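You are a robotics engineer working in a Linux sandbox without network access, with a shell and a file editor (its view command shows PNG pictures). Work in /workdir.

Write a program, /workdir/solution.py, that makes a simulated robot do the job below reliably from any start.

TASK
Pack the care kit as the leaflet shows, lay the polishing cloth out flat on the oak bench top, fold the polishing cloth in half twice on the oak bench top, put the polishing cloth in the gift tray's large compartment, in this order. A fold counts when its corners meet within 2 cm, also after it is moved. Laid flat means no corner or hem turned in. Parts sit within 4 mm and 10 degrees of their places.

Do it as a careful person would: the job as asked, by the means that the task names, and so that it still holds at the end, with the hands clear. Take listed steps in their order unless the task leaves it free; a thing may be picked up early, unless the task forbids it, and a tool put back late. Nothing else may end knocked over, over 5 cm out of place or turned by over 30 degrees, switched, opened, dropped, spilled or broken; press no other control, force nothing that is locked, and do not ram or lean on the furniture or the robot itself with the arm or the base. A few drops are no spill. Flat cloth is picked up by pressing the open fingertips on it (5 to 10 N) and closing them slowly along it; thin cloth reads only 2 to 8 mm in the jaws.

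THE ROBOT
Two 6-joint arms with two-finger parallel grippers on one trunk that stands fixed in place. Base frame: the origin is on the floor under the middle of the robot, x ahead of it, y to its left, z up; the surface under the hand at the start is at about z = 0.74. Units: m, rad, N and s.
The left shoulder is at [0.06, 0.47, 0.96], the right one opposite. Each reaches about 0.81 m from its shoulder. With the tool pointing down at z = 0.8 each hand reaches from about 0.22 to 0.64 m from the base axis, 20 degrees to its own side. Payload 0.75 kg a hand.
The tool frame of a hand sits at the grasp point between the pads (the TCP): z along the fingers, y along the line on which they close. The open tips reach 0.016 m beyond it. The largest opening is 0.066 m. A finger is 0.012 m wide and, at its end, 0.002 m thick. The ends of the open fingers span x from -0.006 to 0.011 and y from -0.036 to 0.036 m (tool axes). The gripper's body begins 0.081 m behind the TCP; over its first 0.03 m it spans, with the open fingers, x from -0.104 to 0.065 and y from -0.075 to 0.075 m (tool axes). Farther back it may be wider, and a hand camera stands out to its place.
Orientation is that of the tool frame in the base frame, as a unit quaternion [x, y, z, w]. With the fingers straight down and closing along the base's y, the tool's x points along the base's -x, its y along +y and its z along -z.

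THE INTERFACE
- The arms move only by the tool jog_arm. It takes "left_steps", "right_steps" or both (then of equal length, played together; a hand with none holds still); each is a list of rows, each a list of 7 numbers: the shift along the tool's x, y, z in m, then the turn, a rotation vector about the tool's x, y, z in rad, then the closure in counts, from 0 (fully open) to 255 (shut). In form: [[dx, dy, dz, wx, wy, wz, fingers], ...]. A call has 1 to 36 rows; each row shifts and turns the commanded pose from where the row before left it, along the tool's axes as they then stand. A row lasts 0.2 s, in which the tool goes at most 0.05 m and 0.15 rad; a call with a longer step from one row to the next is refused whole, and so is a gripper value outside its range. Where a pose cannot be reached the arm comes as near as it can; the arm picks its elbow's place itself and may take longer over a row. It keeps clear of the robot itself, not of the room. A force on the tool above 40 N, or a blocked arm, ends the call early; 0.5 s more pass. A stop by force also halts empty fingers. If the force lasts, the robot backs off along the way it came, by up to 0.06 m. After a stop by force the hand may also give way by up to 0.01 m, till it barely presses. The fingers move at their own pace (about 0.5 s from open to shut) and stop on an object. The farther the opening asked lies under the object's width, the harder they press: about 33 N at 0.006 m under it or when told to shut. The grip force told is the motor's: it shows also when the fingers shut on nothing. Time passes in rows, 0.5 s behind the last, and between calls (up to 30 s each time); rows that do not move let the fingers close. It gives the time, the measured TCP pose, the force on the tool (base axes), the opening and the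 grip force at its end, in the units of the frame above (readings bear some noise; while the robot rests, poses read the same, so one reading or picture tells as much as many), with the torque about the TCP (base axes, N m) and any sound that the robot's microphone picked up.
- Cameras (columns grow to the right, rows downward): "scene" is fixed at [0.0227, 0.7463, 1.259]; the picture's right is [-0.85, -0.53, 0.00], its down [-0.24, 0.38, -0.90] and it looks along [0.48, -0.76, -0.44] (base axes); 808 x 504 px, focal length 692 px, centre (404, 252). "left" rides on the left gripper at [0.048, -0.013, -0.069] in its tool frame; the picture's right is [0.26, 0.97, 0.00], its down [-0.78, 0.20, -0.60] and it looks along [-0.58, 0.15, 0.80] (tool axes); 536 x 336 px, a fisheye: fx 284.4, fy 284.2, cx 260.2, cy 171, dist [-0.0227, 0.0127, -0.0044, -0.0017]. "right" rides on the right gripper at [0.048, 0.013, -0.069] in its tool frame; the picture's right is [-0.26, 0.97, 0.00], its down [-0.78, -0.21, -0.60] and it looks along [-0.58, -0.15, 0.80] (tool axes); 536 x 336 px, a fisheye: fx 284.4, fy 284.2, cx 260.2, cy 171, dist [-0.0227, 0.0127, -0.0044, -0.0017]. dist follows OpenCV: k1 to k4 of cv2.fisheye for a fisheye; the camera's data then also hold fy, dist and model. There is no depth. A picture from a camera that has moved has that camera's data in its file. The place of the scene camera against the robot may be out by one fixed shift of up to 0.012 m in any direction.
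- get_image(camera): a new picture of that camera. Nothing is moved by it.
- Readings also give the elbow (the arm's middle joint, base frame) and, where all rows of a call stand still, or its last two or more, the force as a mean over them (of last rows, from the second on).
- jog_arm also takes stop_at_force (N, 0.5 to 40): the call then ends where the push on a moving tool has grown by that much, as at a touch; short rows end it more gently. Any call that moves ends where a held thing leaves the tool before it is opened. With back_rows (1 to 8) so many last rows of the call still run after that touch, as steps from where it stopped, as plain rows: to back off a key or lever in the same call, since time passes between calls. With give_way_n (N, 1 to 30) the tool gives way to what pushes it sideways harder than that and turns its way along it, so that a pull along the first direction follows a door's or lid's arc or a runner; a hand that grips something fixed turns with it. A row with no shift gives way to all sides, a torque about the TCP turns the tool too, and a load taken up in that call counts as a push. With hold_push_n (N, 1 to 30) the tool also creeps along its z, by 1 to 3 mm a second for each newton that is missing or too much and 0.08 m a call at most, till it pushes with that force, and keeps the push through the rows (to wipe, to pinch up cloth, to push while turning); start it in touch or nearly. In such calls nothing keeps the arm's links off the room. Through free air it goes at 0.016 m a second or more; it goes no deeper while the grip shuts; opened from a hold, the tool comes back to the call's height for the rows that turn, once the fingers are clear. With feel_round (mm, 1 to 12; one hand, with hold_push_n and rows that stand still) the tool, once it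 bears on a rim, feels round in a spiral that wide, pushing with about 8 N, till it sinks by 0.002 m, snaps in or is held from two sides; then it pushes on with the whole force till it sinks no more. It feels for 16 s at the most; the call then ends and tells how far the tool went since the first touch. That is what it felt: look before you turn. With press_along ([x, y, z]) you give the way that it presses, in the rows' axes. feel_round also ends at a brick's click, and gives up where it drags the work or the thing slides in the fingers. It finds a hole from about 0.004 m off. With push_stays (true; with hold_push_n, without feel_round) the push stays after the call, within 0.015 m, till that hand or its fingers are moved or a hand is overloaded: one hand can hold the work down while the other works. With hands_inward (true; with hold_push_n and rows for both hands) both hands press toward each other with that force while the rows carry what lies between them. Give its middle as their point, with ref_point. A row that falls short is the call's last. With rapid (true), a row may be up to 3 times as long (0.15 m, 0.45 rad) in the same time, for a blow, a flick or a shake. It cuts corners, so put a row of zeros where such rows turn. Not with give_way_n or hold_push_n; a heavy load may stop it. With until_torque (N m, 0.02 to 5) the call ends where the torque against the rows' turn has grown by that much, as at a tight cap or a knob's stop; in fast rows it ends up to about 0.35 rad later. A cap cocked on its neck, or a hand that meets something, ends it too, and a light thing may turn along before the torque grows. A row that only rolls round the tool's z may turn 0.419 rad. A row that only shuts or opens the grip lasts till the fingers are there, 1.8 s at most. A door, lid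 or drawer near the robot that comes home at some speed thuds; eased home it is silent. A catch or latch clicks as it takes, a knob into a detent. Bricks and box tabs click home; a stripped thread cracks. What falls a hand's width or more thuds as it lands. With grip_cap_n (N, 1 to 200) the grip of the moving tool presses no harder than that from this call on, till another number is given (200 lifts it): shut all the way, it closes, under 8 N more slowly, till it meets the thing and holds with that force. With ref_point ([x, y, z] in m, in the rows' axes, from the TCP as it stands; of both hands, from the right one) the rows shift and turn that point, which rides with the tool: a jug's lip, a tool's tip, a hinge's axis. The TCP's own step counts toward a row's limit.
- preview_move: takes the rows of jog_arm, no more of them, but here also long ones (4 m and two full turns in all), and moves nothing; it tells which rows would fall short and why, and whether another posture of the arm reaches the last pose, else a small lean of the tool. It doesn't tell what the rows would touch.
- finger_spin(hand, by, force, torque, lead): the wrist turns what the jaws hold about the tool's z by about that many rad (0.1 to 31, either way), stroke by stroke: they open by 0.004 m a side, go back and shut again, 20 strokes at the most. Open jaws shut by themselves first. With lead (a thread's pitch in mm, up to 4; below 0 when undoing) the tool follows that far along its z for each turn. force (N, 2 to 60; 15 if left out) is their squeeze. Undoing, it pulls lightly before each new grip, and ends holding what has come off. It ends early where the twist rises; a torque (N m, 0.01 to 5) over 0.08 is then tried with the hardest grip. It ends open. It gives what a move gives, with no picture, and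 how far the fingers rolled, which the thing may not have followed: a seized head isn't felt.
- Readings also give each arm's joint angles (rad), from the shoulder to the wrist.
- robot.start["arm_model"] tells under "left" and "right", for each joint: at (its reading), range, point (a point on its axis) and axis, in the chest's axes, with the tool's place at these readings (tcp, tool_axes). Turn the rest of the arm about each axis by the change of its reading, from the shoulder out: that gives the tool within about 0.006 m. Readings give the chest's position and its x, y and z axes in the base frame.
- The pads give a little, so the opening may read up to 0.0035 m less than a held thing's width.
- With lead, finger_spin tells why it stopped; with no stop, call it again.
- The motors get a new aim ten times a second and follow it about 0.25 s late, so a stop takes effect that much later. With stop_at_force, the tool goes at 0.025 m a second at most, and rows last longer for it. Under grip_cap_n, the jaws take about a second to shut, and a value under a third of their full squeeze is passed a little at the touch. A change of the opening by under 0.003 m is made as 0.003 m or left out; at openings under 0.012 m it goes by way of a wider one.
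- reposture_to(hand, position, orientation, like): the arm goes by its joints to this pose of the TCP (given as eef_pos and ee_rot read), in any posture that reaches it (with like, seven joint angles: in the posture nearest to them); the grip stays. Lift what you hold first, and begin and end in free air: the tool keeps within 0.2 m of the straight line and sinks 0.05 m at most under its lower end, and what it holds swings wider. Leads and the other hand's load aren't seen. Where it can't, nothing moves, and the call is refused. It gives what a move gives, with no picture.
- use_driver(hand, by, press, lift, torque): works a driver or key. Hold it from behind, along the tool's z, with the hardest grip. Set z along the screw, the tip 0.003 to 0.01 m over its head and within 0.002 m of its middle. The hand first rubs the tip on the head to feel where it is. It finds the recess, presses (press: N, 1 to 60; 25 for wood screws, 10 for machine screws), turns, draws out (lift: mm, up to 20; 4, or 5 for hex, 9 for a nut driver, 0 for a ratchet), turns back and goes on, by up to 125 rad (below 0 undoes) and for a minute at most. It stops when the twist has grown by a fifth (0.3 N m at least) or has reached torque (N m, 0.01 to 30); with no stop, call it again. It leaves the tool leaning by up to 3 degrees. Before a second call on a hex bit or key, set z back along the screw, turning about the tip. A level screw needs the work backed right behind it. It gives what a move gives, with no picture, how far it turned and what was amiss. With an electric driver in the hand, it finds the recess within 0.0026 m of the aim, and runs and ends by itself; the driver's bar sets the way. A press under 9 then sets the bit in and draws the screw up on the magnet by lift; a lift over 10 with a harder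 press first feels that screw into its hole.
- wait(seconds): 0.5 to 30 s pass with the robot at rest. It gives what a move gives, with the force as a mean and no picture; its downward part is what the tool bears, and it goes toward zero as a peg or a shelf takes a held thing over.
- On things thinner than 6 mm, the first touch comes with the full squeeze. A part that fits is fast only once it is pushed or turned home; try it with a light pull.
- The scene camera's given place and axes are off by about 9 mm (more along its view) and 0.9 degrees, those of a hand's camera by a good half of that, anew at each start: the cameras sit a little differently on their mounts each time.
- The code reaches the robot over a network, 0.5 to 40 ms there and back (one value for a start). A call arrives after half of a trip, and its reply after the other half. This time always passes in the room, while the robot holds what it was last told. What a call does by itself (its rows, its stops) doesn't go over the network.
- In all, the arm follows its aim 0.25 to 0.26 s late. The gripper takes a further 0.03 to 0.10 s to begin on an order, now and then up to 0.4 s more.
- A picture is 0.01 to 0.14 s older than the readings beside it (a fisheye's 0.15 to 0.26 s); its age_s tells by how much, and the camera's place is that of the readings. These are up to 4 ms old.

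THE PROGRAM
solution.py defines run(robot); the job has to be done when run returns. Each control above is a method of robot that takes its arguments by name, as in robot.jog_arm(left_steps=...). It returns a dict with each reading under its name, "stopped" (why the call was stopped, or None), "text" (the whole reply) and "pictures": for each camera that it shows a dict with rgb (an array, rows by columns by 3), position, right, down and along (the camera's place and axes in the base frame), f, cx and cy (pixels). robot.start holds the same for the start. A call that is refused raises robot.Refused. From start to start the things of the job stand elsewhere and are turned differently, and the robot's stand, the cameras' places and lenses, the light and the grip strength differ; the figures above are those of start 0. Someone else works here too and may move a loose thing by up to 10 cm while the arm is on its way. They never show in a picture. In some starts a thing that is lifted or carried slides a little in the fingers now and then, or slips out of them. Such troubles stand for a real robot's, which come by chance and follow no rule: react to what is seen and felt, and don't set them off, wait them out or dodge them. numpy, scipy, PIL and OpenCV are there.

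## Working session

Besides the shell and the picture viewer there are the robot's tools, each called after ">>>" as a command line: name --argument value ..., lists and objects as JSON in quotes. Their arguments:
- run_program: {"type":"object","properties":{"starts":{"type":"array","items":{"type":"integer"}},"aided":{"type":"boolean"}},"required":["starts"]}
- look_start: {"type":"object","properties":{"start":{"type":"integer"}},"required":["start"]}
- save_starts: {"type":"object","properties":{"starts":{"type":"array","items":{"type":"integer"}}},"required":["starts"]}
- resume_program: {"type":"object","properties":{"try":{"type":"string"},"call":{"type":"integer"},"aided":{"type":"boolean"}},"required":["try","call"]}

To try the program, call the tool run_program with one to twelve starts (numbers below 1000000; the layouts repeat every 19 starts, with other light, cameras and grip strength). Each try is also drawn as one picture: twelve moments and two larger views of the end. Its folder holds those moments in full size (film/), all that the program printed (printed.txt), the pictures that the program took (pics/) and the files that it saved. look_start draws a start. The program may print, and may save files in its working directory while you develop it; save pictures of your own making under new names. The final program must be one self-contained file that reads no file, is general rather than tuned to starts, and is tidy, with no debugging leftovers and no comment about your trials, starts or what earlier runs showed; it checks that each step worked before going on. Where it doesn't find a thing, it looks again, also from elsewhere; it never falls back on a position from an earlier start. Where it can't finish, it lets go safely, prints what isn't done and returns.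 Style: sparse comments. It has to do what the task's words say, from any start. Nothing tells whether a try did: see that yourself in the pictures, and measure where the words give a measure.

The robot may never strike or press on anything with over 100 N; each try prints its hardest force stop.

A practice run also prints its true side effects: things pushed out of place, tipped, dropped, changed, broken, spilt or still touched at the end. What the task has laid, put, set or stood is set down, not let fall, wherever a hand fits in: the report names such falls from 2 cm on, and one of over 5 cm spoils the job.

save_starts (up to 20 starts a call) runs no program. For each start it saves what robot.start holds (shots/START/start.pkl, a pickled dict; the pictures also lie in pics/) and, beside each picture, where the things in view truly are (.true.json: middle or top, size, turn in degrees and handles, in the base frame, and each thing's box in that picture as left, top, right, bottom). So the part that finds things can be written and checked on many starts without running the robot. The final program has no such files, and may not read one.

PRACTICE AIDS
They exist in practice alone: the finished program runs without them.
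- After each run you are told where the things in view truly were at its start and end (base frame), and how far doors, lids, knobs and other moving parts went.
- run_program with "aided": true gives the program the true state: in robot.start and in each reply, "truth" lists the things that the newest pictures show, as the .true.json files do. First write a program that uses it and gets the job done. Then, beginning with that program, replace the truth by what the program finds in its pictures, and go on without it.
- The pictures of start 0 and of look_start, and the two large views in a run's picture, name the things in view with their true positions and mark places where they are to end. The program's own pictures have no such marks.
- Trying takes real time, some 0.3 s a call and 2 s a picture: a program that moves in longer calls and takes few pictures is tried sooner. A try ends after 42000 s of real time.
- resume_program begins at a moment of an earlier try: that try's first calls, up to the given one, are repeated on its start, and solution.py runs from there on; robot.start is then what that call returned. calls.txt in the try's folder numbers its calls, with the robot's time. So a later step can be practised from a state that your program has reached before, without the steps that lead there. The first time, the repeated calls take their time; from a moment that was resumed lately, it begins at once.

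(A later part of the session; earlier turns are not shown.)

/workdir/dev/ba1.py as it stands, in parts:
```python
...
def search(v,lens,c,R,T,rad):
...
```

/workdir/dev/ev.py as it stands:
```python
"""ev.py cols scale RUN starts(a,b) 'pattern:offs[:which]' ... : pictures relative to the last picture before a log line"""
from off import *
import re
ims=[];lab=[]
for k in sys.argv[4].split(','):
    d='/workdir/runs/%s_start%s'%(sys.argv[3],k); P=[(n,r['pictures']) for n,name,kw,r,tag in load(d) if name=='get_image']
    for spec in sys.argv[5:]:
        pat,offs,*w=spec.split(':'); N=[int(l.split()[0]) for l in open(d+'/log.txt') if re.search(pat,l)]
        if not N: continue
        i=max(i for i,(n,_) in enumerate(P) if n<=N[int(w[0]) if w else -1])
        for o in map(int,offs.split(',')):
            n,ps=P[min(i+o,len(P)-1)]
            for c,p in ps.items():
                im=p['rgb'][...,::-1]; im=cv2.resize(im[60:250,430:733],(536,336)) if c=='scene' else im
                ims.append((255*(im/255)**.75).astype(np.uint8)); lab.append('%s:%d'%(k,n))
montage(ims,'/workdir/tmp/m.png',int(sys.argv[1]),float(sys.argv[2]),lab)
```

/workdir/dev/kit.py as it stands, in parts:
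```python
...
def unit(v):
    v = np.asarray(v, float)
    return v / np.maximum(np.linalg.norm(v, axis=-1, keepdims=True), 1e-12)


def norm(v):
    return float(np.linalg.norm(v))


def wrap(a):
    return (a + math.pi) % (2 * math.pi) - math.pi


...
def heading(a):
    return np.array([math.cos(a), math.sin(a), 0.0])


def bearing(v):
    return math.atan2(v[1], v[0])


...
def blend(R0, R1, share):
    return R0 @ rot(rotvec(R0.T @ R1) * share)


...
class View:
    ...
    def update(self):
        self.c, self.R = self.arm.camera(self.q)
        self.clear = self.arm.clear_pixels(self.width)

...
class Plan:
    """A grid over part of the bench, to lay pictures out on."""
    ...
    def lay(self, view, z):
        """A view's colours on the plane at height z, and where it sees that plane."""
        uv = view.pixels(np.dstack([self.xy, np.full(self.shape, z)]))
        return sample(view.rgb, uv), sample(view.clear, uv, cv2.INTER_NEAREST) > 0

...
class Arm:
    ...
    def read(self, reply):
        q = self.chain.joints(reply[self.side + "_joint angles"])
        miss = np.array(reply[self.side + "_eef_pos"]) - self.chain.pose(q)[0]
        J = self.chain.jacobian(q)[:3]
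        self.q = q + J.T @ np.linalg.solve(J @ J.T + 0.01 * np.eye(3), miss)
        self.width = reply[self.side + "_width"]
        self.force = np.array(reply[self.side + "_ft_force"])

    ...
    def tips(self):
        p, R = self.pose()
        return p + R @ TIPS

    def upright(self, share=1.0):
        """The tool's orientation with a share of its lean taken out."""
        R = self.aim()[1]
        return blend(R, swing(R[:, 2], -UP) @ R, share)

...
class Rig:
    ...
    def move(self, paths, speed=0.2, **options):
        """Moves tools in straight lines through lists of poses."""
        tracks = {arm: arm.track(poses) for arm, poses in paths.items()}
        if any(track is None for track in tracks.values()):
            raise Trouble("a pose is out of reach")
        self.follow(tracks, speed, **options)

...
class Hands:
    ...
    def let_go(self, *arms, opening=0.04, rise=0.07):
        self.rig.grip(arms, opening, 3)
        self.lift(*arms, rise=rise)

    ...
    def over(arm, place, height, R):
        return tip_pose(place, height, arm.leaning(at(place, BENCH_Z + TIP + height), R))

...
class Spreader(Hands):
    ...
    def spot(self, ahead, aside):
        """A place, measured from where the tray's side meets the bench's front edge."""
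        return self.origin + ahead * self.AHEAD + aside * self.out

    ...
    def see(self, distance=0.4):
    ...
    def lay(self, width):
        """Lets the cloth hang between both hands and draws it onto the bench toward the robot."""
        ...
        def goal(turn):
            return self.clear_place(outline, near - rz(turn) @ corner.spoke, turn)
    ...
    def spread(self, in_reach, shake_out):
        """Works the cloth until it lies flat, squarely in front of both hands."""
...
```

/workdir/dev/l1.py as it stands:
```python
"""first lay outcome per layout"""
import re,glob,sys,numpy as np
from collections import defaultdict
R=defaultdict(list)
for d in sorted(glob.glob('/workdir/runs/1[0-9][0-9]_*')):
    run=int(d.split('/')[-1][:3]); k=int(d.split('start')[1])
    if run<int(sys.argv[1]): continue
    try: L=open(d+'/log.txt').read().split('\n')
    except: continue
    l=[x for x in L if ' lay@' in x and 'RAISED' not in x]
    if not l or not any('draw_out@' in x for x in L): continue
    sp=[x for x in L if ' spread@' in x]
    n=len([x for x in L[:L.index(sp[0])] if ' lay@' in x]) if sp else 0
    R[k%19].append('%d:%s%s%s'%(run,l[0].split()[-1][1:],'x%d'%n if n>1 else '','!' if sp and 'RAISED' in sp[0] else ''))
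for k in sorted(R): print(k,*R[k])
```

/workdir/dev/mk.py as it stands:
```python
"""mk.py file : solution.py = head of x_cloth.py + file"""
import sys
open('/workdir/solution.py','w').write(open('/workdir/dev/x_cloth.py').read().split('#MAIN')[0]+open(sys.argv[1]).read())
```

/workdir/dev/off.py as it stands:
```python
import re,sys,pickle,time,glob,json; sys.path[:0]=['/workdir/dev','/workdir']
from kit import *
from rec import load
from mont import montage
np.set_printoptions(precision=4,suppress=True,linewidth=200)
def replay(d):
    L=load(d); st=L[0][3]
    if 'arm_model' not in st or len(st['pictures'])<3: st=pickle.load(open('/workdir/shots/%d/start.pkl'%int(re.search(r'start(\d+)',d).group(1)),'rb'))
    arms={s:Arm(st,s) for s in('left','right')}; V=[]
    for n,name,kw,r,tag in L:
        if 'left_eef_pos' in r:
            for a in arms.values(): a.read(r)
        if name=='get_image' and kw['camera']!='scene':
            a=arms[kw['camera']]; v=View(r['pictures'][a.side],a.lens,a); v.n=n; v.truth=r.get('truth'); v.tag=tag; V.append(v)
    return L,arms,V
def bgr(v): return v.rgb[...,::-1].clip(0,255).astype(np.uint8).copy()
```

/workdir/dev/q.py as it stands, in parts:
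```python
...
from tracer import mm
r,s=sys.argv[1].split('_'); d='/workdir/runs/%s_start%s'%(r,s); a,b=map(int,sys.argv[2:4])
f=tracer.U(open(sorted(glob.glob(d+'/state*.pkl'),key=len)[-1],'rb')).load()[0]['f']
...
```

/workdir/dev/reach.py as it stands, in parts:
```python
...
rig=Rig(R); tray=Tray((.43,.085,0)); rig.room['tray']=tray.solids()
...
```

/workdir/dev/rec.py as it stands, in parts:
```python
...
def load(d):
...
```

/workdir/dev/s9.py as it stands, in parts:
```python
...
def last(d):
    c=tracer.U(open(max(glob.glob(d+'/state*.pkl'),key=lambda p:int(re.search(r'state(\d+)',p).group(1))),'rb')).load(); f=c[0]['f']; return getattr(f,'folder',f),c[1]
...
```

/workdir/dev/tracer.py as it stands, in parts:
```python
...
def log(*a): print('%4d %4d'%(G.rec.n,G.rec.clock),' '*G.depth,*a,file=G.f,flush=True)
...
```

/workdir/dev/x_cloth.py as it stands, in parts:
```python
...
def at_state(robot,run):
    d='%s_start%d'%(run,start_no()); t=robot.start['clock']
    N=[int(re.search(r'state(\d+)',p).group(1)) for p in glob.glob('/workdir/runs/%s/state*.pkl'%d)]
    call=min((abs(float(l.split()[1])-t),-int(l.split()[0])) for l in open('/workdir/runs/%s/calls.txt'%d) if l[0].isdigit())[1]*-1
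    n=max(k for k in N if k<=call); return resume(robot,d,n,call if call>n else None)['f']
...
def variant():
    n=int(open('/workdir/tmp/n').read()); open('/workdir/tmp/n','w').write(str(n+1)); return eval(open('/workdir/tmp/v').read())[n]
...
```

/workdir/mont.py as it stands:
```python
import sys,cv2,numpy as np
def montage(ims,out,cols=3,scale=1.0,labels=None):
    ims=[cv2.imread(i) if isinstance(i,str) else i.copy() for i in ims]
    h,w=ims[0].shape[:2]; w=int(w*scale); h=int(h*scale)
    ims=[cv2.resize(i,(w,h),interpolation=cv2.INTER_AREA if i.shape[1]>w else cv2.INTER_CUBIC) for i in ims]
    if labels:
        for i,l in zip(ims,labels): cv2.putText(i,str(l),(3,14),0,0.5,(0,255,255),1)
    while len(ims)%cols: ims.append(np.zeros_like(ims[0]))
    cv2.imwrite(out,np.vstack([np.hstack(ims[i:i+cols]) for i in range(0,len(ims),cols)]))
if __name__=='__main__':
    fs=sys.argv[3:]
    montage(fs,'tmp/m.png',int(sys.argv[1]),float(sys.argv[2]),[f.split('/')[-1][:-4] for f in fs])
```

```bash
cd /workdir/dev; cut -c1-200 ../runs/127_start2/log.txt | grep -v "near " | sed -n '7,70p' | grep -v basket; python3 ev.py 3 0.9 127 2 'see@:-2,-1,0:3' 'spread@:-2,-1,0' ' F1 :-2,-1,0'
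```

```text
  34   75    draw_out@11  [440, -512] -0 w65.9/65.9 [[453,-174,1],[354,-107,1],[369,-314,1],[503,-297,1]] 0.36
  40   83    see@34  share 0.33 c[426, -211] short 104  w65.9/65.9 [[453,-174,1],[354,-107,1],[369,-314,1],[503,-297,1]] 0.36
  58  118    see@52  share 0.33 c[426, -211] short 105  w65.9/65.9 [[453,-174,1],[354,-107,1],[369,-314,1],[503,-297,1]] 0.36
  63  132     turn@58   w65.9/65.9 [[434,-186,1],[479,-76,1],[286,-101,1],[293,-229,1]] 0.38
  69  141     see@63  share 0.34 c[391, -162] short 105  w65.9/65.9 [[434,-186,1],[479,-76,1],[286,-101,1],[293,-229,1]] 0.38
  77  156      pinch left True 2.3 [-3, 19, 3]
  77  156     take_hem@69 left  w2.3/65.9 [[434,-186,1],[476,-76,1],[311,-105,17],[292,-239,1]] 0.35
  85  170      pinch right True 2.0 [1, -23, -4]
  85  170     take_hem@77 right  w2.3/2.0 [[433,-185,2],[479,-76,1],[315,-63,45],[315,-238,19]] 0.36
  98  199      see@89  share 0.88 c[360, -221] short 22  w30.4/65.9 [[513,-343,1],[471,-89,1],[232,-90,-11],[236,-357,11]] 0.92
 103  210      tow@98   w30.4/12.1 [[600,-354,1],[578,-95,1],[335,-74,1],[324,-343,10]] 0.95
 103  210     lay@85   w30.4/12.1 [[600,-354,1],[578,-95,1],[335,-74,1],[324,-343,10]] 0.95
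 103  210    open_out@58   w30.4/12.1 [[600,-354,1],[578,-95,1],[335,-74,1],[324,-343,10]] 0.95
 111  221    see@103  share 0.90 c[458, -215] short 23  w30.4/65.9 [[600,-354,1],[578,-95,1],[335,-74,1],[324,-343,10]] 0.95
 116  231    smooth@111 right  w30.4/12.1 [[609,-343,1],[595,-80,1],[337,-68,1],[334,-338,11]] 0.98
 122  240    see@116  share 0.93 c[466, -203] short 16  w30.4/65.9 [[609,-343,1],[595,-80,1],[337,-68,1],[334,-338,11]] 0.98
 127  250    tow@122   w30.4/11.7 [[547,-323,1],[523,-67,1],[262,-60,1],[271,-332,10]] 0.99
 133  258    see@127  share 0.94 c[397, -188] short 15  w30.4/65.9 [[547,-323,1],[523,-67,1],[262,-60,1],[271,-332,10]] 0.99
 133  258   spread@4  share 0.94 c[397, -188] short 15  w30.4/65.9 [[547,-323,1],[523,-67,1],[262,-60,1],[271,-332,10]] 0.99
 144  291    take_midline@133   w2.0/2.3 [[527,-328,1],[507,-65,1],[278,-63,1],[295,-337,10]] 0.87
 145  291    pinched
 149  303    release [291, -75, 15] [523, -72, 11] [[548,-189,1],[282,-180,6],[281,-197,9],[553,-185,11]] 0.49
 151  306   first_fold@133   w24.6/25.7 [[542,-196,1],[280,-179,7],[278,-197,9],[547,-192,12]] 0.50
 158  320   see@151  share 0.49 c[404, -132] short 77  w24.6/65.5 [[542,-196,1],[280,-179,7],[278,-197,9],[547,-192,12]] 0.50
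 158  320   F1 [[-5, -4, -11], [2, 18, -2]]
 158  320   size [150, 288] 0.49 
 163  330     turn@158   w24.6/65.5 [[613,-227,1],[348,-214,7],[346,-232,9],[618,-223,12]] 0.50
 169  338     see@163  share 0.49 c[472, -166] short 78  w24.6/65.5 [[613,-227,1],[348,-214,7],[346,-232,9],[618,-223,12]] 0.50
 169  338    shift@158  share 0.49 c[472, -166] short 78  w24.6/65.5 [[613,-227,1],[348,-214,7],[346,-232,9],[618,-223,12]] 0.50
 175  352     take_fold@170 left  w2.0/65.5 [[613,-227,1],[350,-220,7],[348,-238,9],[618,-222,12]] 0.50
 182  368     take_corners@177   w2.0/2.3 [[605,-229,1],[348,-224,8],[344,-240,12],[611,-224,12]] 0.48
 182  368    take_end@169   w2.0/2.3 [[605,-229,1],[348,-224,8],[344,-240,12],[611,-224,12]] 0.48
 192  382    release [412, -89, 19] [394, -177, 14] [[412,-214,1],[401,-194,15],[410,-207,14],[415,-209,4]] 0.25
 194  386   second_fold@158   w17.5/17.9 [[412,-213,1],[403,-192,9],[413,-206,6],[416,-208,5]] 0.26
 201  399   see@194  share 0.25 c[359, -131] short 107  w17.5/65.9 [[412,-213,1],[403,-192,9],[413,-206,6],[416,-208,5]] 0.26
 201  399   F2 [[4, 5, 4], [1, 7, 5], [-9, 21, 8]] 23 24
 201  399   size [138, 147] 0.25 
 210  418     turn@205   w17.5/65.9 [[315,-325,1],[332,-311,8],[320,-324,6],[320,-327,4]] 0.26
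 216  426     see@210  share 0.24 c[383, -254] short 105  w17.5/65.9 [[315,-325,1],[332,-311,8],[320,-324,6],[320,-327,4]] 0.26
 216  426    shift@205  share 0.24 c[383, -254] short 105  w17.5/65.9 [[315,-325,1],[332,-311,8],[320,-324,6],[320,-327,4]] 0.26
 221  435    take_fold@216 right  w17.5/8.2 [[315,-325,1],[332,-307,8],[321,-324,6],[321,-327,4]] 0.26
 224  442   stow@201   w17.5/29.6 [[326,25,6],[345,30,12],[330,21,10],[332,23,8]] 0.26
 230  453   see@224  share 0.26 c[398, 86] short 107  w17.5/65.5 [[326,25,6],[345,30,12],[330,21,10],[332,23,8]] 0.26
 230  453   IN [[6, -2, 2], [4, -4, 4], [19, 5, 6]] 20 21
 230  453   size [149, 153] 0.26 gap 10
 234  463   pat@230   w17.5/5.5 [[326,25,6],[345,30,12],[330,21,10],[332,23,8]] 0.26
 240  472   see@234  share 0.25 c[398, 85] short 104  w17.5/65.9 [[326,25,6],[345,30,12],[330,21,10],[332,23,8]] 0.26
 240  472   IN [[6, -2, 2], [4, -4, 4], [19, 5, 6]] 20 21
 240  472   size [140, 150] 0.25 gap 11
 240  472  finish@0   w17.5/65.9 [[326,25,6],[345,30,12],[330,21,10],[332,23,8]] 0.26
```

View /workdir/tmp/m.png

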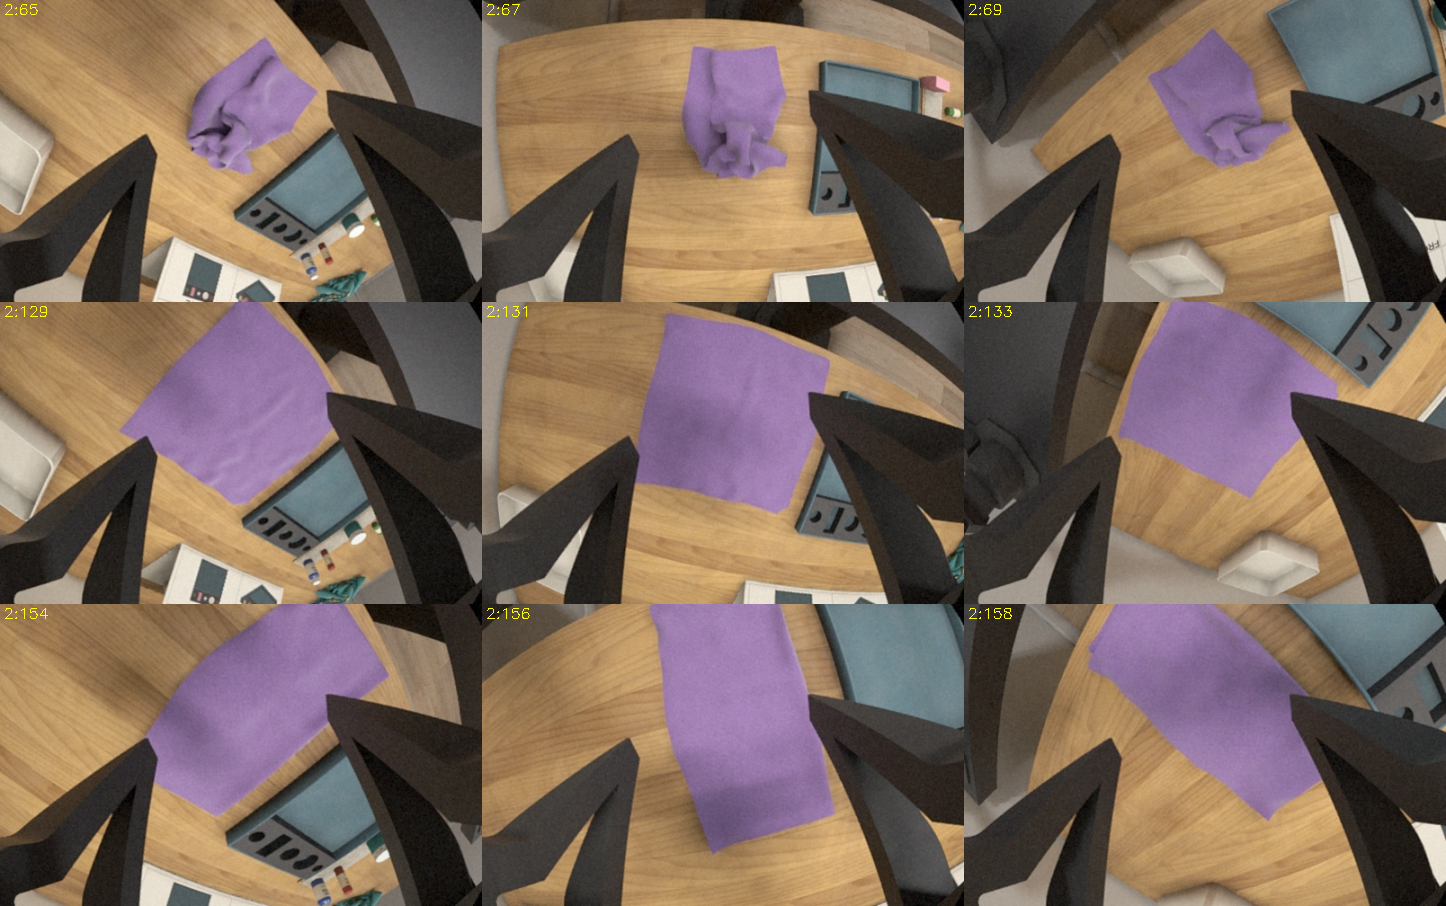

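```bash
cd /workdir/dev; cat > z.py <<'EOF'
"""z.py RUN_startK call:x:y ... : zoomed crops"""
from off import *
P={n:r['pictures'] for n,name,kw,r,tag in load('/workdir/runs/'+sys.argv[1]) if name=='get_image'}
ims=[];lab=[]
for s in sys.argv[2:]:
    n,x,y=map(int,s.split(':')); im=list(P[n].values())[0]['rgb'][...,::-1]; im=cv2.getRectSubPix(np.ascontiguousarray(im),(110,110),(x,y))
    im=cv2.resize(im,None,fx=4,fy=4,interpolation=cv2.INTER_CUBIC).astype(float); m=im.mean((0,1)); ims.append(np.clip((im-m)*1.3+m*1.2,0,255).astype(np.uint8)); lab.append(str(n))
montage(ims,'/workdir/tmp/m.png',3,1,lab)
EOF
python3 z.py 127_start2 129:350:200 131:325:215 133:315:195
```

```text
(no output)
```

View /workdir/tmp/m.png

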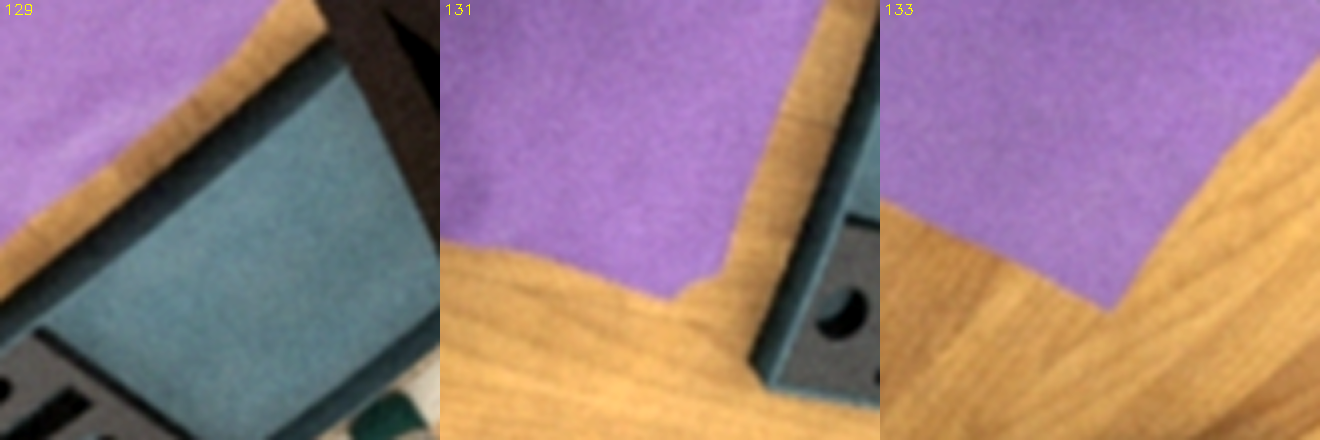

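```bash
cd /workdir/dev; cat > l2.py <<'EOF'
"""corner shortness: after draw_out, after lay, at spread"""
import re,glob,sys,numpy as np
def C(l): return np.array(eval(re.search(r'\[\[\S*\]\]',l).group(0)),float)
def short(c):
    e=[np.linalg.norm(c[i]-c[(i+1)%4]) for i in range(4)]
    return ' '.join('%3d'%(276-x) for x in e)+' z'+','.join('%d'%z for z in c[:,2])
for d in sorted(glob.glob('/workdir/runs/1[0-9][0-9]_*')):
    run=int(d.split('/')[-1][:3])
    if run<int(sys.argv[1]): continue
    try: L=open(d+'/log.txt').read().split('\n')
    except: continue
    g=lambda p:[l for l in L if p in l and 'RAISED' not in l and '[[' in l]
    if not (g('draw_out@') and g(' lay@')): continue
    D=C(g('draw_out@')[0]); pin=[l for l in L if 'pinch right' in l][0].split('True')[-1]
    IN=g(' IN '); F1=g(' F1 ')
    print(d.split('/')[-1].replace('start','').ljust(8),pin.replace(', ',',').ljust(20),str(D[:2,:2].astype(int).tolist()).replace(' ',''),'|',short(C(g(' lay@')[0])).ljust(27),'|',(short(C(g(' spread@')[0])) if g(' spread@') else '').ljust(27),'sm%d'%len(g('smooth@')),IN[-1].split(']]')[-1] if IN else '')
EOF
python3 l2.py 114
```

```text
114_0     2.7 [-73,25,-24]    [[397,-207],[428,-87]] |   0   5  15  -2 z1,4,13,7   |   7   0   7  -3 z1,4,10,8   sm1  8 15
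114_10    2.9 [-49,27,-24]    [[449,-208],[359,-114]] |   0   0   9  -4 z1,2,10,5   |   5  -2   5  -4 z1,2,9,5    sm0  42 42
114_12    3.6 [-73,15,-25]    [[450,-181],[369,-122]] |   0   7  11  -1 z3,6,8,8    |   8   0   6  -1 z3,5,9,8    sm0  13 15
114_13    3.1 [-68,24,-22]    [[470,-191],[422,-124]] |   2   6   1   1 z1,6,9,1    |   0   0   0   2 z1,3,8,1    sm2  119 119
114_15    3.4 [-72,30,-20]    [[462,-176],[353,-103]] |   0  -1   9   0 z1,1,3,1    |   7  -4   7  -1 z1,1,2,1    sm1  8 10
114_16    3.8 [-71,29,-24]    [[384,-207],[417,-83]] |  -1   3  13  -3 z1,3,2,3    |   7   0   7  -5 z1,3,2,3    sm1  17 18
114_2     3.1 [-69,25,-26]    [[433,-202],[413,-86]] |  -1   5  17   0 z1,1,6,1    |   1  -3  10   0 z1,1,1,1    sm3  10 11
114_3     3.4 [-68,28,-22]    [[461,-170],[342,-111]] |   0   0  11  -3 z1,1,2,7    |   5  -1   5  -2 z1,1,4,7    sm1  10 12
114_4     3.2 [-71,23,-25]    [[451,-181],[403,-103]] |   0   5  24  -1 z1,1,14,5   |   5   0   7   1 z1,1,12,4   sm3  124 124
114_5     3.1 [-65,22,-25]    [[465,-190],[351,-115]] |   1   0  12  -2 z1,1,10,3   |   2  -1   7   0 z1,1,9,3    sm3  11 13
114_7     3.7 [-70,26,-25]    [[413,-210],[346,-111]] |   2   4   6   0 z1,3,1,5    |   5  -3   0   0 z1,3,3,5    sm2  15 17
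114_8     3.1 [-69,26,-21]    [[445,-203],[350,-111]] |  31   0 101 168 z1,4,1,1    |                             sm0 
115_106   3.4 [-59,28,-25]    [[453,-203],[397,-108]] |  -1   0   9   4 z11,1,9,4   |   4  -1   6   4 z11,1,10,4  sm0  13 13
115_107   3.3 [-73,22,-25]    [[389,-214],[352,-110]] |   4   0   8  -5 z1,2,1,7    |   9   0   7  -4 z1,2,3,7    sm0  13 14
115_108   3.3 [-68,26,-25]    [[441,-188],[371,-93]] |   0   7  13   0 z1,3,1,1    |   6  -1   7  -2 z1,3,3,1    sm2  12 15
115_109   2.8 [-74,26,-21]    [[431,-207],[427,-86]] |  -2   0  23  59 z1,1,3,14   |   3  -3  10  15 z1,1,2,2    sm12 
115_110   2.9 [-71,21,-23]    [[466,-184],[356,-117]] |   0   4   7  -3 z1,2,4,8    |   6   0   4  -4 z1,1,6,7    sm0  15 16
115_111   3.4 [-79,27,-24]    [[441,-189],[366,-110]] |   4  75   6  -4 z2,1,4,6    |   2   5   7  -1 z1,1,5,6    sm0  13 14
115_112   4.1 [-62,30,-24]    [[422,-211],[361,-116]] |   1   0  12  -3 z1,3,1,5    |   5  -3   8  -3 z1,3,1,5    sm1 
115_113   3.2 [-75,24,-25]    [[463,-195],[366,-111]] |   0   0   6  -2 z1,2,1,4    |   5  -2   3  -2 z1,2,1,5    sm0  13 13
115_114   3.0 [-77,24,-24]    [[449,-193],[359,-109]] |   0   3  15  -2 z1,4,13,5   |   4  -1   5  -3 z1,4,9,4    sm1  20 21
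115_115   3.4 [-66,24,-24]    [[444,-205],[369,-97]] |   1   0   8   2 z1,4,3,3    |   7  -3   4   5 z1,4,2,1    sm0  14 14
115_116   3.7 [-67,24,-25]    [[449,-185],[363,-117]] |   0   0   5  -1 z1,1,6,6    |   5  -1   3  -1 z1,1,8,6    sm0  12 12
115_117   2.9 [-59,20,-21]    [[439,-199],[398,-101]] |   3   5  11  -4 z1,4,12,5   |   8   9   9  -6 z1,4,12,5   sm4  29 29
116_1     3.0 [-74,21,-23]    [[373,-193],[377,-113]] |   1   2   5   0 z2,1,1,6    |   4  -1   0   0 z2,1,1,6    sm1 
116_10    3.4 [-61,24,-24]    [[471,-194],[351,-137]] |   0  -1   2  -2 z1,1,1,6    |   5  -3   0  -3 z1,1,1,6    sm0 
116_11    3.1 [-69,29,-25]    [[469,-182],[375,-104]] |   0   6  14   0 z1,1,3,12   |   2   0   1  -2 z1,1,4,9    sm2  31 31
116_13    3.1 [-68,28,-21]    [[393,-201],[402,-87]] |   2   0   8  -3 z1,1,2,7    |   3  -3   6  -2 z1,1,1,7    sm1  41 41
116_14    3.4 [-72,24,-20]    [[452,-198],[354,-111]] |  -1   0   7   2 z10,4,1,6   |   6  -3   2   2 z10,4,1,5   sm1  12 13
116_17    3.0 [-69,25,-25]    [[428,-203],[418,-76]] |   2   0   9  -4 z1,7,1,8    |   7  -2   5  -5 z1,7,1,8    sm0  13 17
116_2     3.1 [-65,19,-25]    [[413,-196],[363,-97]] |   3   1  11  -2 z1,3,3,7    |  10  -2   5  -3 z1,3,2,6    sm1  17 17
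116_3     3.1 [-62,14,-19]    [[488,-177],[363,-105]] |   3   2  13  -4 z2,3,12,6   |  10  -2   2  -4 z2,3,6,6    sm2  53 53
116_4     3.2 [-68,27,-26]    [[443,-209],[400,-112]] |   0  -2   7   0 z1,1,2,5    |   7  -4   2   1 z1,1,1,4    sm0  12 13
116_6     3.1 [-75,23,-25]    [[392,-199],[386,-96]] |   0   7  16  -4 z1,1,17,3   |   5   1   7  -3 z1,1,11,3   sm1  17 17
116_8     3.1 [-70,29,-22]    [[412,-212],[427,-88]] |  -1  -2  15  -1 z1,2,1,7    |   3  -3  11   0 z1,2,1,7    sm2  7 9
116_9     3.1 [-76,24,-25]    [[421,-191],[365,-102]] |  11  38   9  -2 z1,1,1,4    |  12  10   2   0 z1,1,3,4    sm3  22 22
117_0     3.2 [-72,23,-23]    [[440,-191],[410,-97]] |   1   0   8  -3 z1,1,1,4    |   3  -2   7  -2 z1,1,1,4    sm0  13 13
117_1     3.2 [-76,28,-20]    [[468,-185],[397,-98]] |   0   0   9  -3 z1,4,1,3    |   4  -2   7  -2 z1,4,1,3    sm1  22 22
117_10    3.4 [-61,23,-24]    [[464,-210],[424,-96]] |   8  -1   4   4 z12,5,1,5   |   7   0   0   3 z13,6,1,6   sm1  23 25
117_11    3.4 [-65,25,-25]    [[461,-193],[397,-109]] |   0   6  10  -3 z2,1,10,4   |   6  -1   3  -3 z2,1,7,4    sm1  14 15
117_12    3.8 [-66,26,-22]    [[421,-208],[377,-94]] |   1   1   8  -3 z1,5,6,11   |   7  -1   5  -3 z1,5,5,11   sm0  16 17
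117_13    3.9 [-69,28,-20]    [[460,-184],[346,-120]] |  -1  19  10  -3 z1,2,1,4    |   5   0   7  -2 z1,6,1,4    sm1  5 9
117_15    3.2 [-72,27,-24]    [[462,-183],[366,-102]] |  -2   2   8  -2 z1,1,7,9    |   4   0   5  -2 z1,1,7,5    sm0  13 13
117_16    3.8 [-66,24,-24]    [[383,-200],[417,-100]] |   0   4  25  -3 z1,1,12,11  |   4   1  19  -2 z1,1,13,11  sm4  10 13
117_18    4.2 [-74,25,-24]    [[461,-182],[368,-98]] |  12  18   9  -2 z1,1,2,6    |  19  11   3  -3 z1,1,3,6    sm2  28 29
117_3     3.5 [-58,29,-21]    [[479,-153],[367,-96]] |  -1   3  10   0 z1,1,10,6   |   4  -1   4   0 z1,1,8,6    sm1  20 21
117_5     4.0 [-49,23,-25]    [[443,-196],[389,-93]] |   0   0   8  -2 z1,4,6,6    |   8  -3   0  -2 z1,4,4,6    sm1  15 15
117_7     4.3 [-66,25,-23]    [[415,-214],[367,-112]] |   3   4  12  -3 z1,1,12,6   |   8  -1   5  -2 z1,1,7,6    sm1  20 21
127_1     3.2 [-75,28,-21]    [[426,-205],[390,-95]] |   0   1  10  -1 z1,1,1,1    |   4  -1   9   1 z1,1,1,1    sm0  12 14
127_10    2.9 [-51,25,-21]    [[465,-207],[392,-91]] |   0   4   8  -3 z1,1,3,6    |   4   2   1  -3 z1,1,3,6    sm0  14 15
127_14    4.0 [-73,25,-21]    [[442,-200],[387,-101]] |  -1   5   9  -2 z1,1,5,6    |   5   0   6  -3 z1,1,1,6    sm1  13 14
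127_17    4.0 [-67,28,-23]    [[475,-184],[362,-114]] |   0  -1   8  -2 z1,1,7,7    |   4  -3   1  -2 z1,1,7,7    sm1  10 10
127_18    3.9 [-63,27,-24]    [[457,-184],[362,-100]] |   1   1  21   0 z1,1,15,2   |   5  -2   5   0 z1,1,10,2   sm1  17 17
127_2     3.1 [-68,26,-23]    [[453,-174],[354,-107]] |  16  32   6   0 z1,1,1,10   |  18  14   3   0 z1,1,1,10   sm1  20 21
127_3     2.7 [-65,23,-22]    [[441,-206],[402,-97]] |  -1   0   6  -1 z1,1,6,4    |   3  -1   2  -1 z1,1,2,3    sm1  8 10
127_4     4.2 [-68,24,-23]    [[411,-210],[370,-93]] |   1   0   5  -3 z1,2,1,8    |   7  -2   2  -3 z1,2,1,8    sm0  11 11
127_6     3.1 [-75,22,-25]    [[398,-215],[411,-103]] |   0   9  14  72 z1,1,25,9   |                             sm0 
127_7     4.0 [-66,25,-24]    [[410,-215],[384,-88]] |   2   1  10   0 z1,3,1,9    |   6  -1   5  -1 z1,3,2,9    sm1  6 11
127_8     3.1 [-64,23,-20]    [[409,-212],[397,-91]] |   3   3   7  -2 z1,3,3,4    |   9  -2   3   0 z1,3,4,2    sm1  8 10
127_9     3.1 [-73,28,-23]    [[443,-177],[357,-97]] |  -1   0   8  -4 z1,1,4,3    |   2  -3   6  -3 z1,1,4,2    sm0  13 14
```

```bash
cd /workdir/dev; cat off.py | head -60; sed -n 1,30p d1.py; cat ../src/b_*.py | sed -n 1,200p | grep -n "class View" -A45
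```

```text
import re,sys,pickle,time,glob,json; sys.path[:0]=['/workdir/dev','/workdir']
from kit import *
from rec import load
from mont import montage
np.set_printoptions(precision=4,suppress=True,linewidth=200)
def replay(d):
    L=load(d); st=L[0][3]
    if 'arm_model' not in st or len(st['pictures'])<3: st=pickle.load(open('/workdir/shots/%d/start.pkl'%int(re.search(r'start(\d+)',d).group(1)),'rb'))
    arms={s:Arm(st,s) for s in('left','right')}; V=[]
    for n,name,kw,r,tag in L:
        if 'left_eef_pos' in r:
            for a in arms.values(): a.read(r)
        if name=='get_image' and kw['camera']!='scene':
            a=arms[kw['camera']]; v=View(r['pictures'][a.side],a.lens,a); v.n=n; v.truth=r.get('truth'); v.tag=tag; V.append(v)
    return L,arms,V
def bgr(v): return v.rgb[...,::-1].clip(0,255).astype(np.uint8).copy()
"""d1.py RUNS: cache fold views (see + close) with truth into tmp/fold/"""
from off import *
import t1,os
from s9 import last
os.makedirs('/workdir/tmp/fold',exist_ok=True)
def slim(v):
    v.update(); v=copy.copy(v); v.arm=None; v.truth=None; v.rgb=v.rgb.astype(np.float16); return v
for d in t1.dirs(sys.argv[1:]):
    lines=open(d+'/log.txt').read().split('\n'); I=[i for i,l in enumerate(lines) if re.search(r' (F1|F2|IN) ',l) and ' see@' in lines[i-1]]
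    if not I: continue
    try: f,off=last(d); L,arms,V=replay(d)
    except Exception as e: print(d,e); continue
    for x in f.rig.arms: arms[x.side].errors=x.errors
    for i in I:
        l=lines[i-1]; n1,n0=int(l.split()[0]),int(re.search(r'see@(\d+)',l).group(1)); t=lines[i].split()[2]
        c=np.array(eval(re.search(r'\[\[.*\]\]',l).group(0)))/1000
        pickle.dump(dict(views=[slim(v) for v in V if n0<v.n<=n1],close=[slim(v) for v in V if n1<v.n<=n1+9 and v.tag=='close'+t],c=c),open('/workdir/tmp/fold/%s_%s_%d.pkl'%(t,t1.nm(d),n1),'wb'))
70:class View:
71-    """A picture with the best known pose of the camera that took it."""
72-
73-    def __init__(self, picture, lens, arm=None):
74-        self.lens, self.arm = lens, arm
75-        self.rgb = np.asarray(picture["rgb"], np.float32)
76-        if arm is None:
77-            self.c = np.array(picture["position"], float)
78-            self.R = np.column_stack([picture[k] for k in ("right", "down", "along")])
79-            self.rgb = self.rgb * self.gains(np.ones(3, np.float32))
80-            self.clear = np.ones(lens.shape, np.uint8)
81-        else:
82-            self.q, self.width = arm.q.copy(), arm.width
83-            arm.gains = self.gains(arm.gains)
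84-            self.rgb = self.rgb * arm.gains
85-            self.update()
86-
87-    def gains(self, before):
88-        """Channel gains that give the bench its usual colour."""
89-        coarse = self.rgb[::4, ::4]
90-        wood = coarse[is_wood(coarse * before) & (coarse[..., 0] > 90)]
91-        if len(wood) < 400:
92-            return before
93-        level = np.percentile(wood[:, 0], 70)
94-        return (np.array([175, 125, 76]) / np.median(wood / wood[:, :1], 0) / level).astype(np.float32)
95-
96-    def update(self):
97-        self.c, self.R = self.arm.camera(self.q)
98-        self.clear = self.arm.clear_pixels(self.width)
99-
100-    def pixels(self, points, pose=None):
101-        c, R = pose or (self.c, self.R)
102-        return self.lens.pixels((np.asarray(points) - c) @ R)
103-
104-    def rays(self, uv):
105-        return self.lens.rays(uv) @ self.R.T
106-
107-    def on_plane(self, uv, z):
108-        d = self.rays(uv)
109-        return self.c + d * ((z - self.c[2]) / np.minimum(d[..., 2:], -0.02))
110-
111-    def sees(self, points, screens=()):
112-        """Which points are in the picture, and hidden neither by the fingers nor by the given solids."""
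113-        seen = sample(self.clear, self.pixels(points), cv2.INTER_NEAREST) > 0
114-        if screens:
115-            sight = points[:, None] + unit(self.c - points)[:, None] * np.geomspace(0.003, 0.12, 24)[:, None]
```

```bash
cd /workdir/dev; cat > z2.py <<'EOF'
"""z2.py cols corner half 'pattern:which,...' RUN_K ... : rectified crops round a true corner, from the 3 views before a log line"""
from off import *
from s9 import last
cols,ci,half,specs=int(sys.argv[1]),int(sys.argv[2]),float(sys.argv[3]),sys.argv[4].split(',')
ims=[];lab=[]
for r in sys.argv[5:]:
    d='/workdir/runs/%s_start%s'%tuple(r.split('_')); f,off=last(d); L,arms,V=replay(d)
    for x in f.rig.arms: arms[x.side].errors=x.errors
    lines=open(d+'/log.txt').read().split('\n')
    for s in specs:
        pat,w,*k=s.split(':'); i=[i for i,l in enumerate(lines) if pat in l][int(w)]; l=next(l for l in lines[i-(pat=='spread@'):] if ' see@' in l)
        n1,n0=int(l.split()[0]),int(re.search(r'see@(\d+)',l).group(1)); c=np.array(eval(re.search(r'\[\[\S*\]\]',l).group(0)))[ci]/1000
        vs=[v for v in V if n0<v.n<=n1][:3]
        for v in ([vs[min(int(j),len(vs)-1)] for j in k[0]] if k else vs):
            v.update(); pl=Plan(c[:2]-half,c[:2]+half,half/120); col,seen=pl.lay(v,.742); im=np.clip(col[...,::-1]*1.1,0,255).astype(np.uint8)
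            im=np.ascontiguousarray(cv2.resize(im,(240,240))); cv2.circle(im,(120,120),2,(0,255,0),-1); ims.append(im); lab.append('%s:%d'%(r,v.n))
montage(ims,'/workdir/tmp/m.png',cols,1,lab)
EOF
time python3 z2.py 6 1 .06 'draw_out@:0:1,turn@:0:1,spread@:0:1' 115_117 116_9 117_18 127_2 115_111 117_13 127_9 127_17 127_18 127_4
```

```text
real	0m10.853s
user	0m10.104s
sys	0m0.783s
```

View /workdir/tmp/m.png

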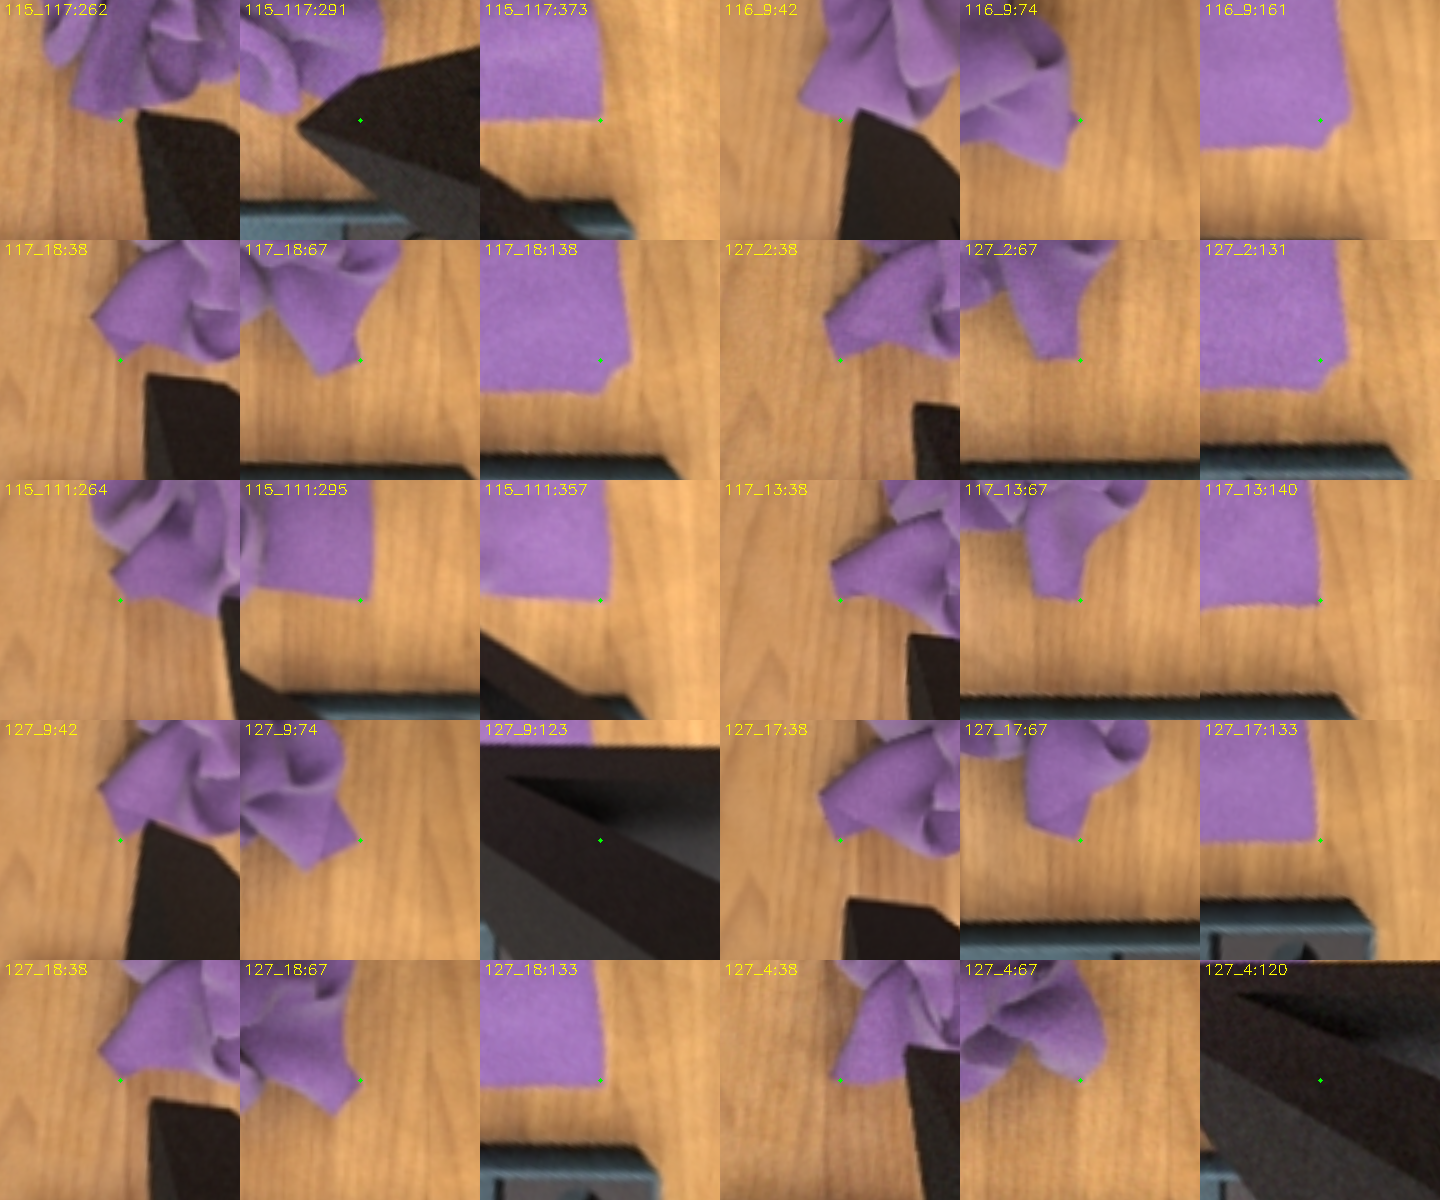

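```bash
cd /workdir/dev
cat > x_l.py <<'EOF'
def lay(self,width,V):
    a, b = (at(arm.tips(), 0) for arm in (self.helper, self.main))
    reach = max(x for x in np.arange(0, 0.4, 0.005) if norm(self.spot(x, 0.07) - at(self.helper.chain.shoulder, 0)) < V.get('reach',0.745))
    far, near = self.spot(reach, 0.07 + width / 2), self.spot(max(V.get('near',-0.025), reach - V.get('travel',0.3)), 0.09 + width / 2)
    turn, up, down = wrap(bearing(self.out) - bearing(b - a)), {}, {}
    for arm, sign in ((self.helper, -1), (self.main, 1)):
        def pose(place, height, share=1.0, lean=0.0):
            spin = np.clip(turn, arm.goal[5] - 2.4, arm.goal[5] + 2.4)+V.get('spin',0)*(sign<0)
            R = rot(np.cross(UP, sign * unit(b - a)) * 0.2) @ arm.upright()
            return self.over(arm, place, height, ry(lean) @ rz(share * spin) @ blend(arm.aim()[1], R, min(1.0, 2 * share)))
        up[arm] = []
        for t in np.linspace(0, 1, 6):
            half = sign * (t * width + (1 - t) * max(norm(b - a), 0.16)) / 2 * heading(bearing(b - a) + t * turn)
            middle = a + unit(b - a) * max(norm(b - a), 0.16) / 2
            up[arm].append(pose((1 - t) * middle + t * (far - 0.1 * self.AHEAD) + half, min(0.32, 0.1 + 0.7 * t), t))
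        up[arm].append(pose(far + half, 0.3))
        down[arm] = [pose(far + (near - far) * share + half, height, 1, 0.2 * lean) for share, height, lean in V.get('path',((0, 0.255, 0), (0.36, 0.15, 0), (0.72, 0.05, 0.7), (1, 0.03, 1), (1, 0.01, 1)))]
    self.rig.move(up, 0.15, still=3); pic('scene','right'); log(*[mm(x.pose()[1][:,k]) for x in down for k in (2,1)])
    if V.get('step'):
        for i in range(len(down[self.main])):
            self.rig.move({x:down[x][i:i+1] for x in down},.15); pic('scene','right')
    else: self.rig.move(down, 0.15); pic('scene','right')
    self.let_go(*down, opening=0.03); pic('scene','right')
@guarded
def run(robot):
    f=at_state(robot,'127'); V=variant(); log('V',V); lay(f,.224,V)
EOF
echo "[dict(step=1,path=((0,.27,0),(0, 0.255, 0),(.12,.22,0), (0.36, 0.15, 0), (0.72, 0.05, 0.7), (1, 0.03, 1), (1, 0.01, 1)))]*3" > ../tmp/v; echo 0 > ../tmp/n; python3 mk.py x_l.py
```

```text
(no output)
```

>>> resume_program --try "127_start2" --call 85 --aided true

```text
start 2: the program ran to its end; ended at 189 s after 28 calls; force stops 0; side effects: care basket was pushed out of place; picture: runs/128_start2/film.png
truly, at the start (base frame, m): silver dip jar middle [0.404, 0.24, 0.772], turned 163.0 degrees; gem wash bottle middle [0.562, 0.265, 0.786], turned -90.0 degrees; rouge stick middle [0.507, 0.265, 0.78], turned -90.0 degrees; polish stick middle [0.352, 0.351, 0.75], turned -180.0 degrees; buffing block middle [0.305, 0.242, 0.771], turned -4.0 degrees; polishing cloth middle [0.484, -0.341, 0.759], its own corners [[0.559, -0.238, 0.781], [0.382, -0.275, 0.745], [0.4, -0.434, 0.745], [0.576, -0.387, 0.747]], 41% lying open; oak bench top top [0.645, 0.085, 0.74], turned -90.0 degrees; gift tray's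 large compartment top [0.396, 0.085, 0.745], turned -90.0 degrees; gift tray middle [0.43, 0.085, 0.753], turned -90.0 degrees; care goods board middle [0.44, 0.265, 0.744], turned -90.0 degrees; small basket middle [0.48, -0.34, 0.77], turned -84.0 degrees
truly, at the end (base frame, m): silver dip jar middle [0.404, 0.24, 0.772], turned 163.0 degrees; gem wash bottle middle [0.562, 0.265, 0.786], turned -90.0 degrees; rouge stick middle [0.507, 0.265, 0.78], turned -90.0 degrees; polish stick middle [0.352, 0.351, 0.75], turned -180.0 degrees; buffing block middle [0.305, 0.242, 0.771], turned -4.0 degrees; polishing cloth middle [0.355, -0.21, 0.741], its own corners [[0.506, -0.34, 0.741], [0.486, -0.07, 0.741], [0.233, -0.088, 0.716], [0.225, -0.351, 0.744]], 93% lying open; oak bench top top [0.645, 0.085, 0.74], turned -90.0 degrees; gift tray's large compartment top [0.396, 0.085, 0.745], turned -90.0 degrees; gift tray middle [0.43, 0.085, 0.753], turned -90.0 degrees; care goods board middle [0.44, 0.265, 0.744], turned -90.0 degrees
```

>>> resume_program --try "127_start6" --call 85 --aided true

```text
start 6: the program ran to its end; ended at 183 s after 28 calls; force stops 0; side effects: care basket was pushed out of place; picture: runs/129_start6/film.png
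truly, at the start (base frame, m): silver dip jar middle [0.398, 0.268, 0.772], turned -91.0 degrees; gem wash bottle middle [0.582, 0.235, 0.757], turned -102.0 degrees; rouge stick middle [0.452, 0.318, 0.772], turned 114.0 degrees; polish stick middle [0.323, 0.208, 0.768], turned 129.0 degrees; buffing block middle [0.283, 0.32, 0.768], turned -52.0 degrees; polishing cloth middle [0.525, -0.379, 0.759], its own corners [[0.608, -0.282, 0.781], [0.429, -0.306, 0.745], [0.435, -0.466, 0.745], [0.614, -0.431, 0.747]], 40% lying open; oak bench top top [0.595, 0.085, 0.74], turned -90.0 degrees; gift tray's large compartment top [0.346, 0.085, 0.745], turned -90.0 degrees; gift tray middle [0.38, 0.085, 0.753], turned -90.0 degrees; care goods board middle [0.394, 0.268, 0.744], turned -91.0 degrees; care kit leaflet middle [0.736, 0.131, 0.873], turned -79.0 degrees; small basket middle [0.522, -0.378, 0.77], turned -88.0 degrees
truly, at the end (base frame, m): silver dip jar middle [0.398, 0.268, 0.772], turned -91.0 degrees; gem wash bottle middle [0.582, 0.235, 0.757], turned -102.0 degrees; rouge stick middle [0.452, 0.318, 0.772], turned 114.0 degrees; polish stick middle [0.323, 0.208, 0.768], turned 129.0 degrees; buffing block middle [0.283, 0.32, 0.768], turned -52.0 degrees; polishing cloth middle [0.339, -0.236, 0.742], its own corners [[0.464, -0.393, 0.741], [0.495, -0.124, 0.741], [0.229, -0.087, 0.749], [0.193, -0.352, 0.741]], 98% lying open; oak bench top top [0.595, 0.085, 0.74], turned -90.0 degrees; gift tray's large compartment top [0.346, 0.085, 0.745], turned -90.0 degrees; gift tray middle [0.38, 0.085, 0.753], turned -90.0 degrees; care goods board middle [0.394, 0.268, 0.744], turned -91.0 degrees
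```

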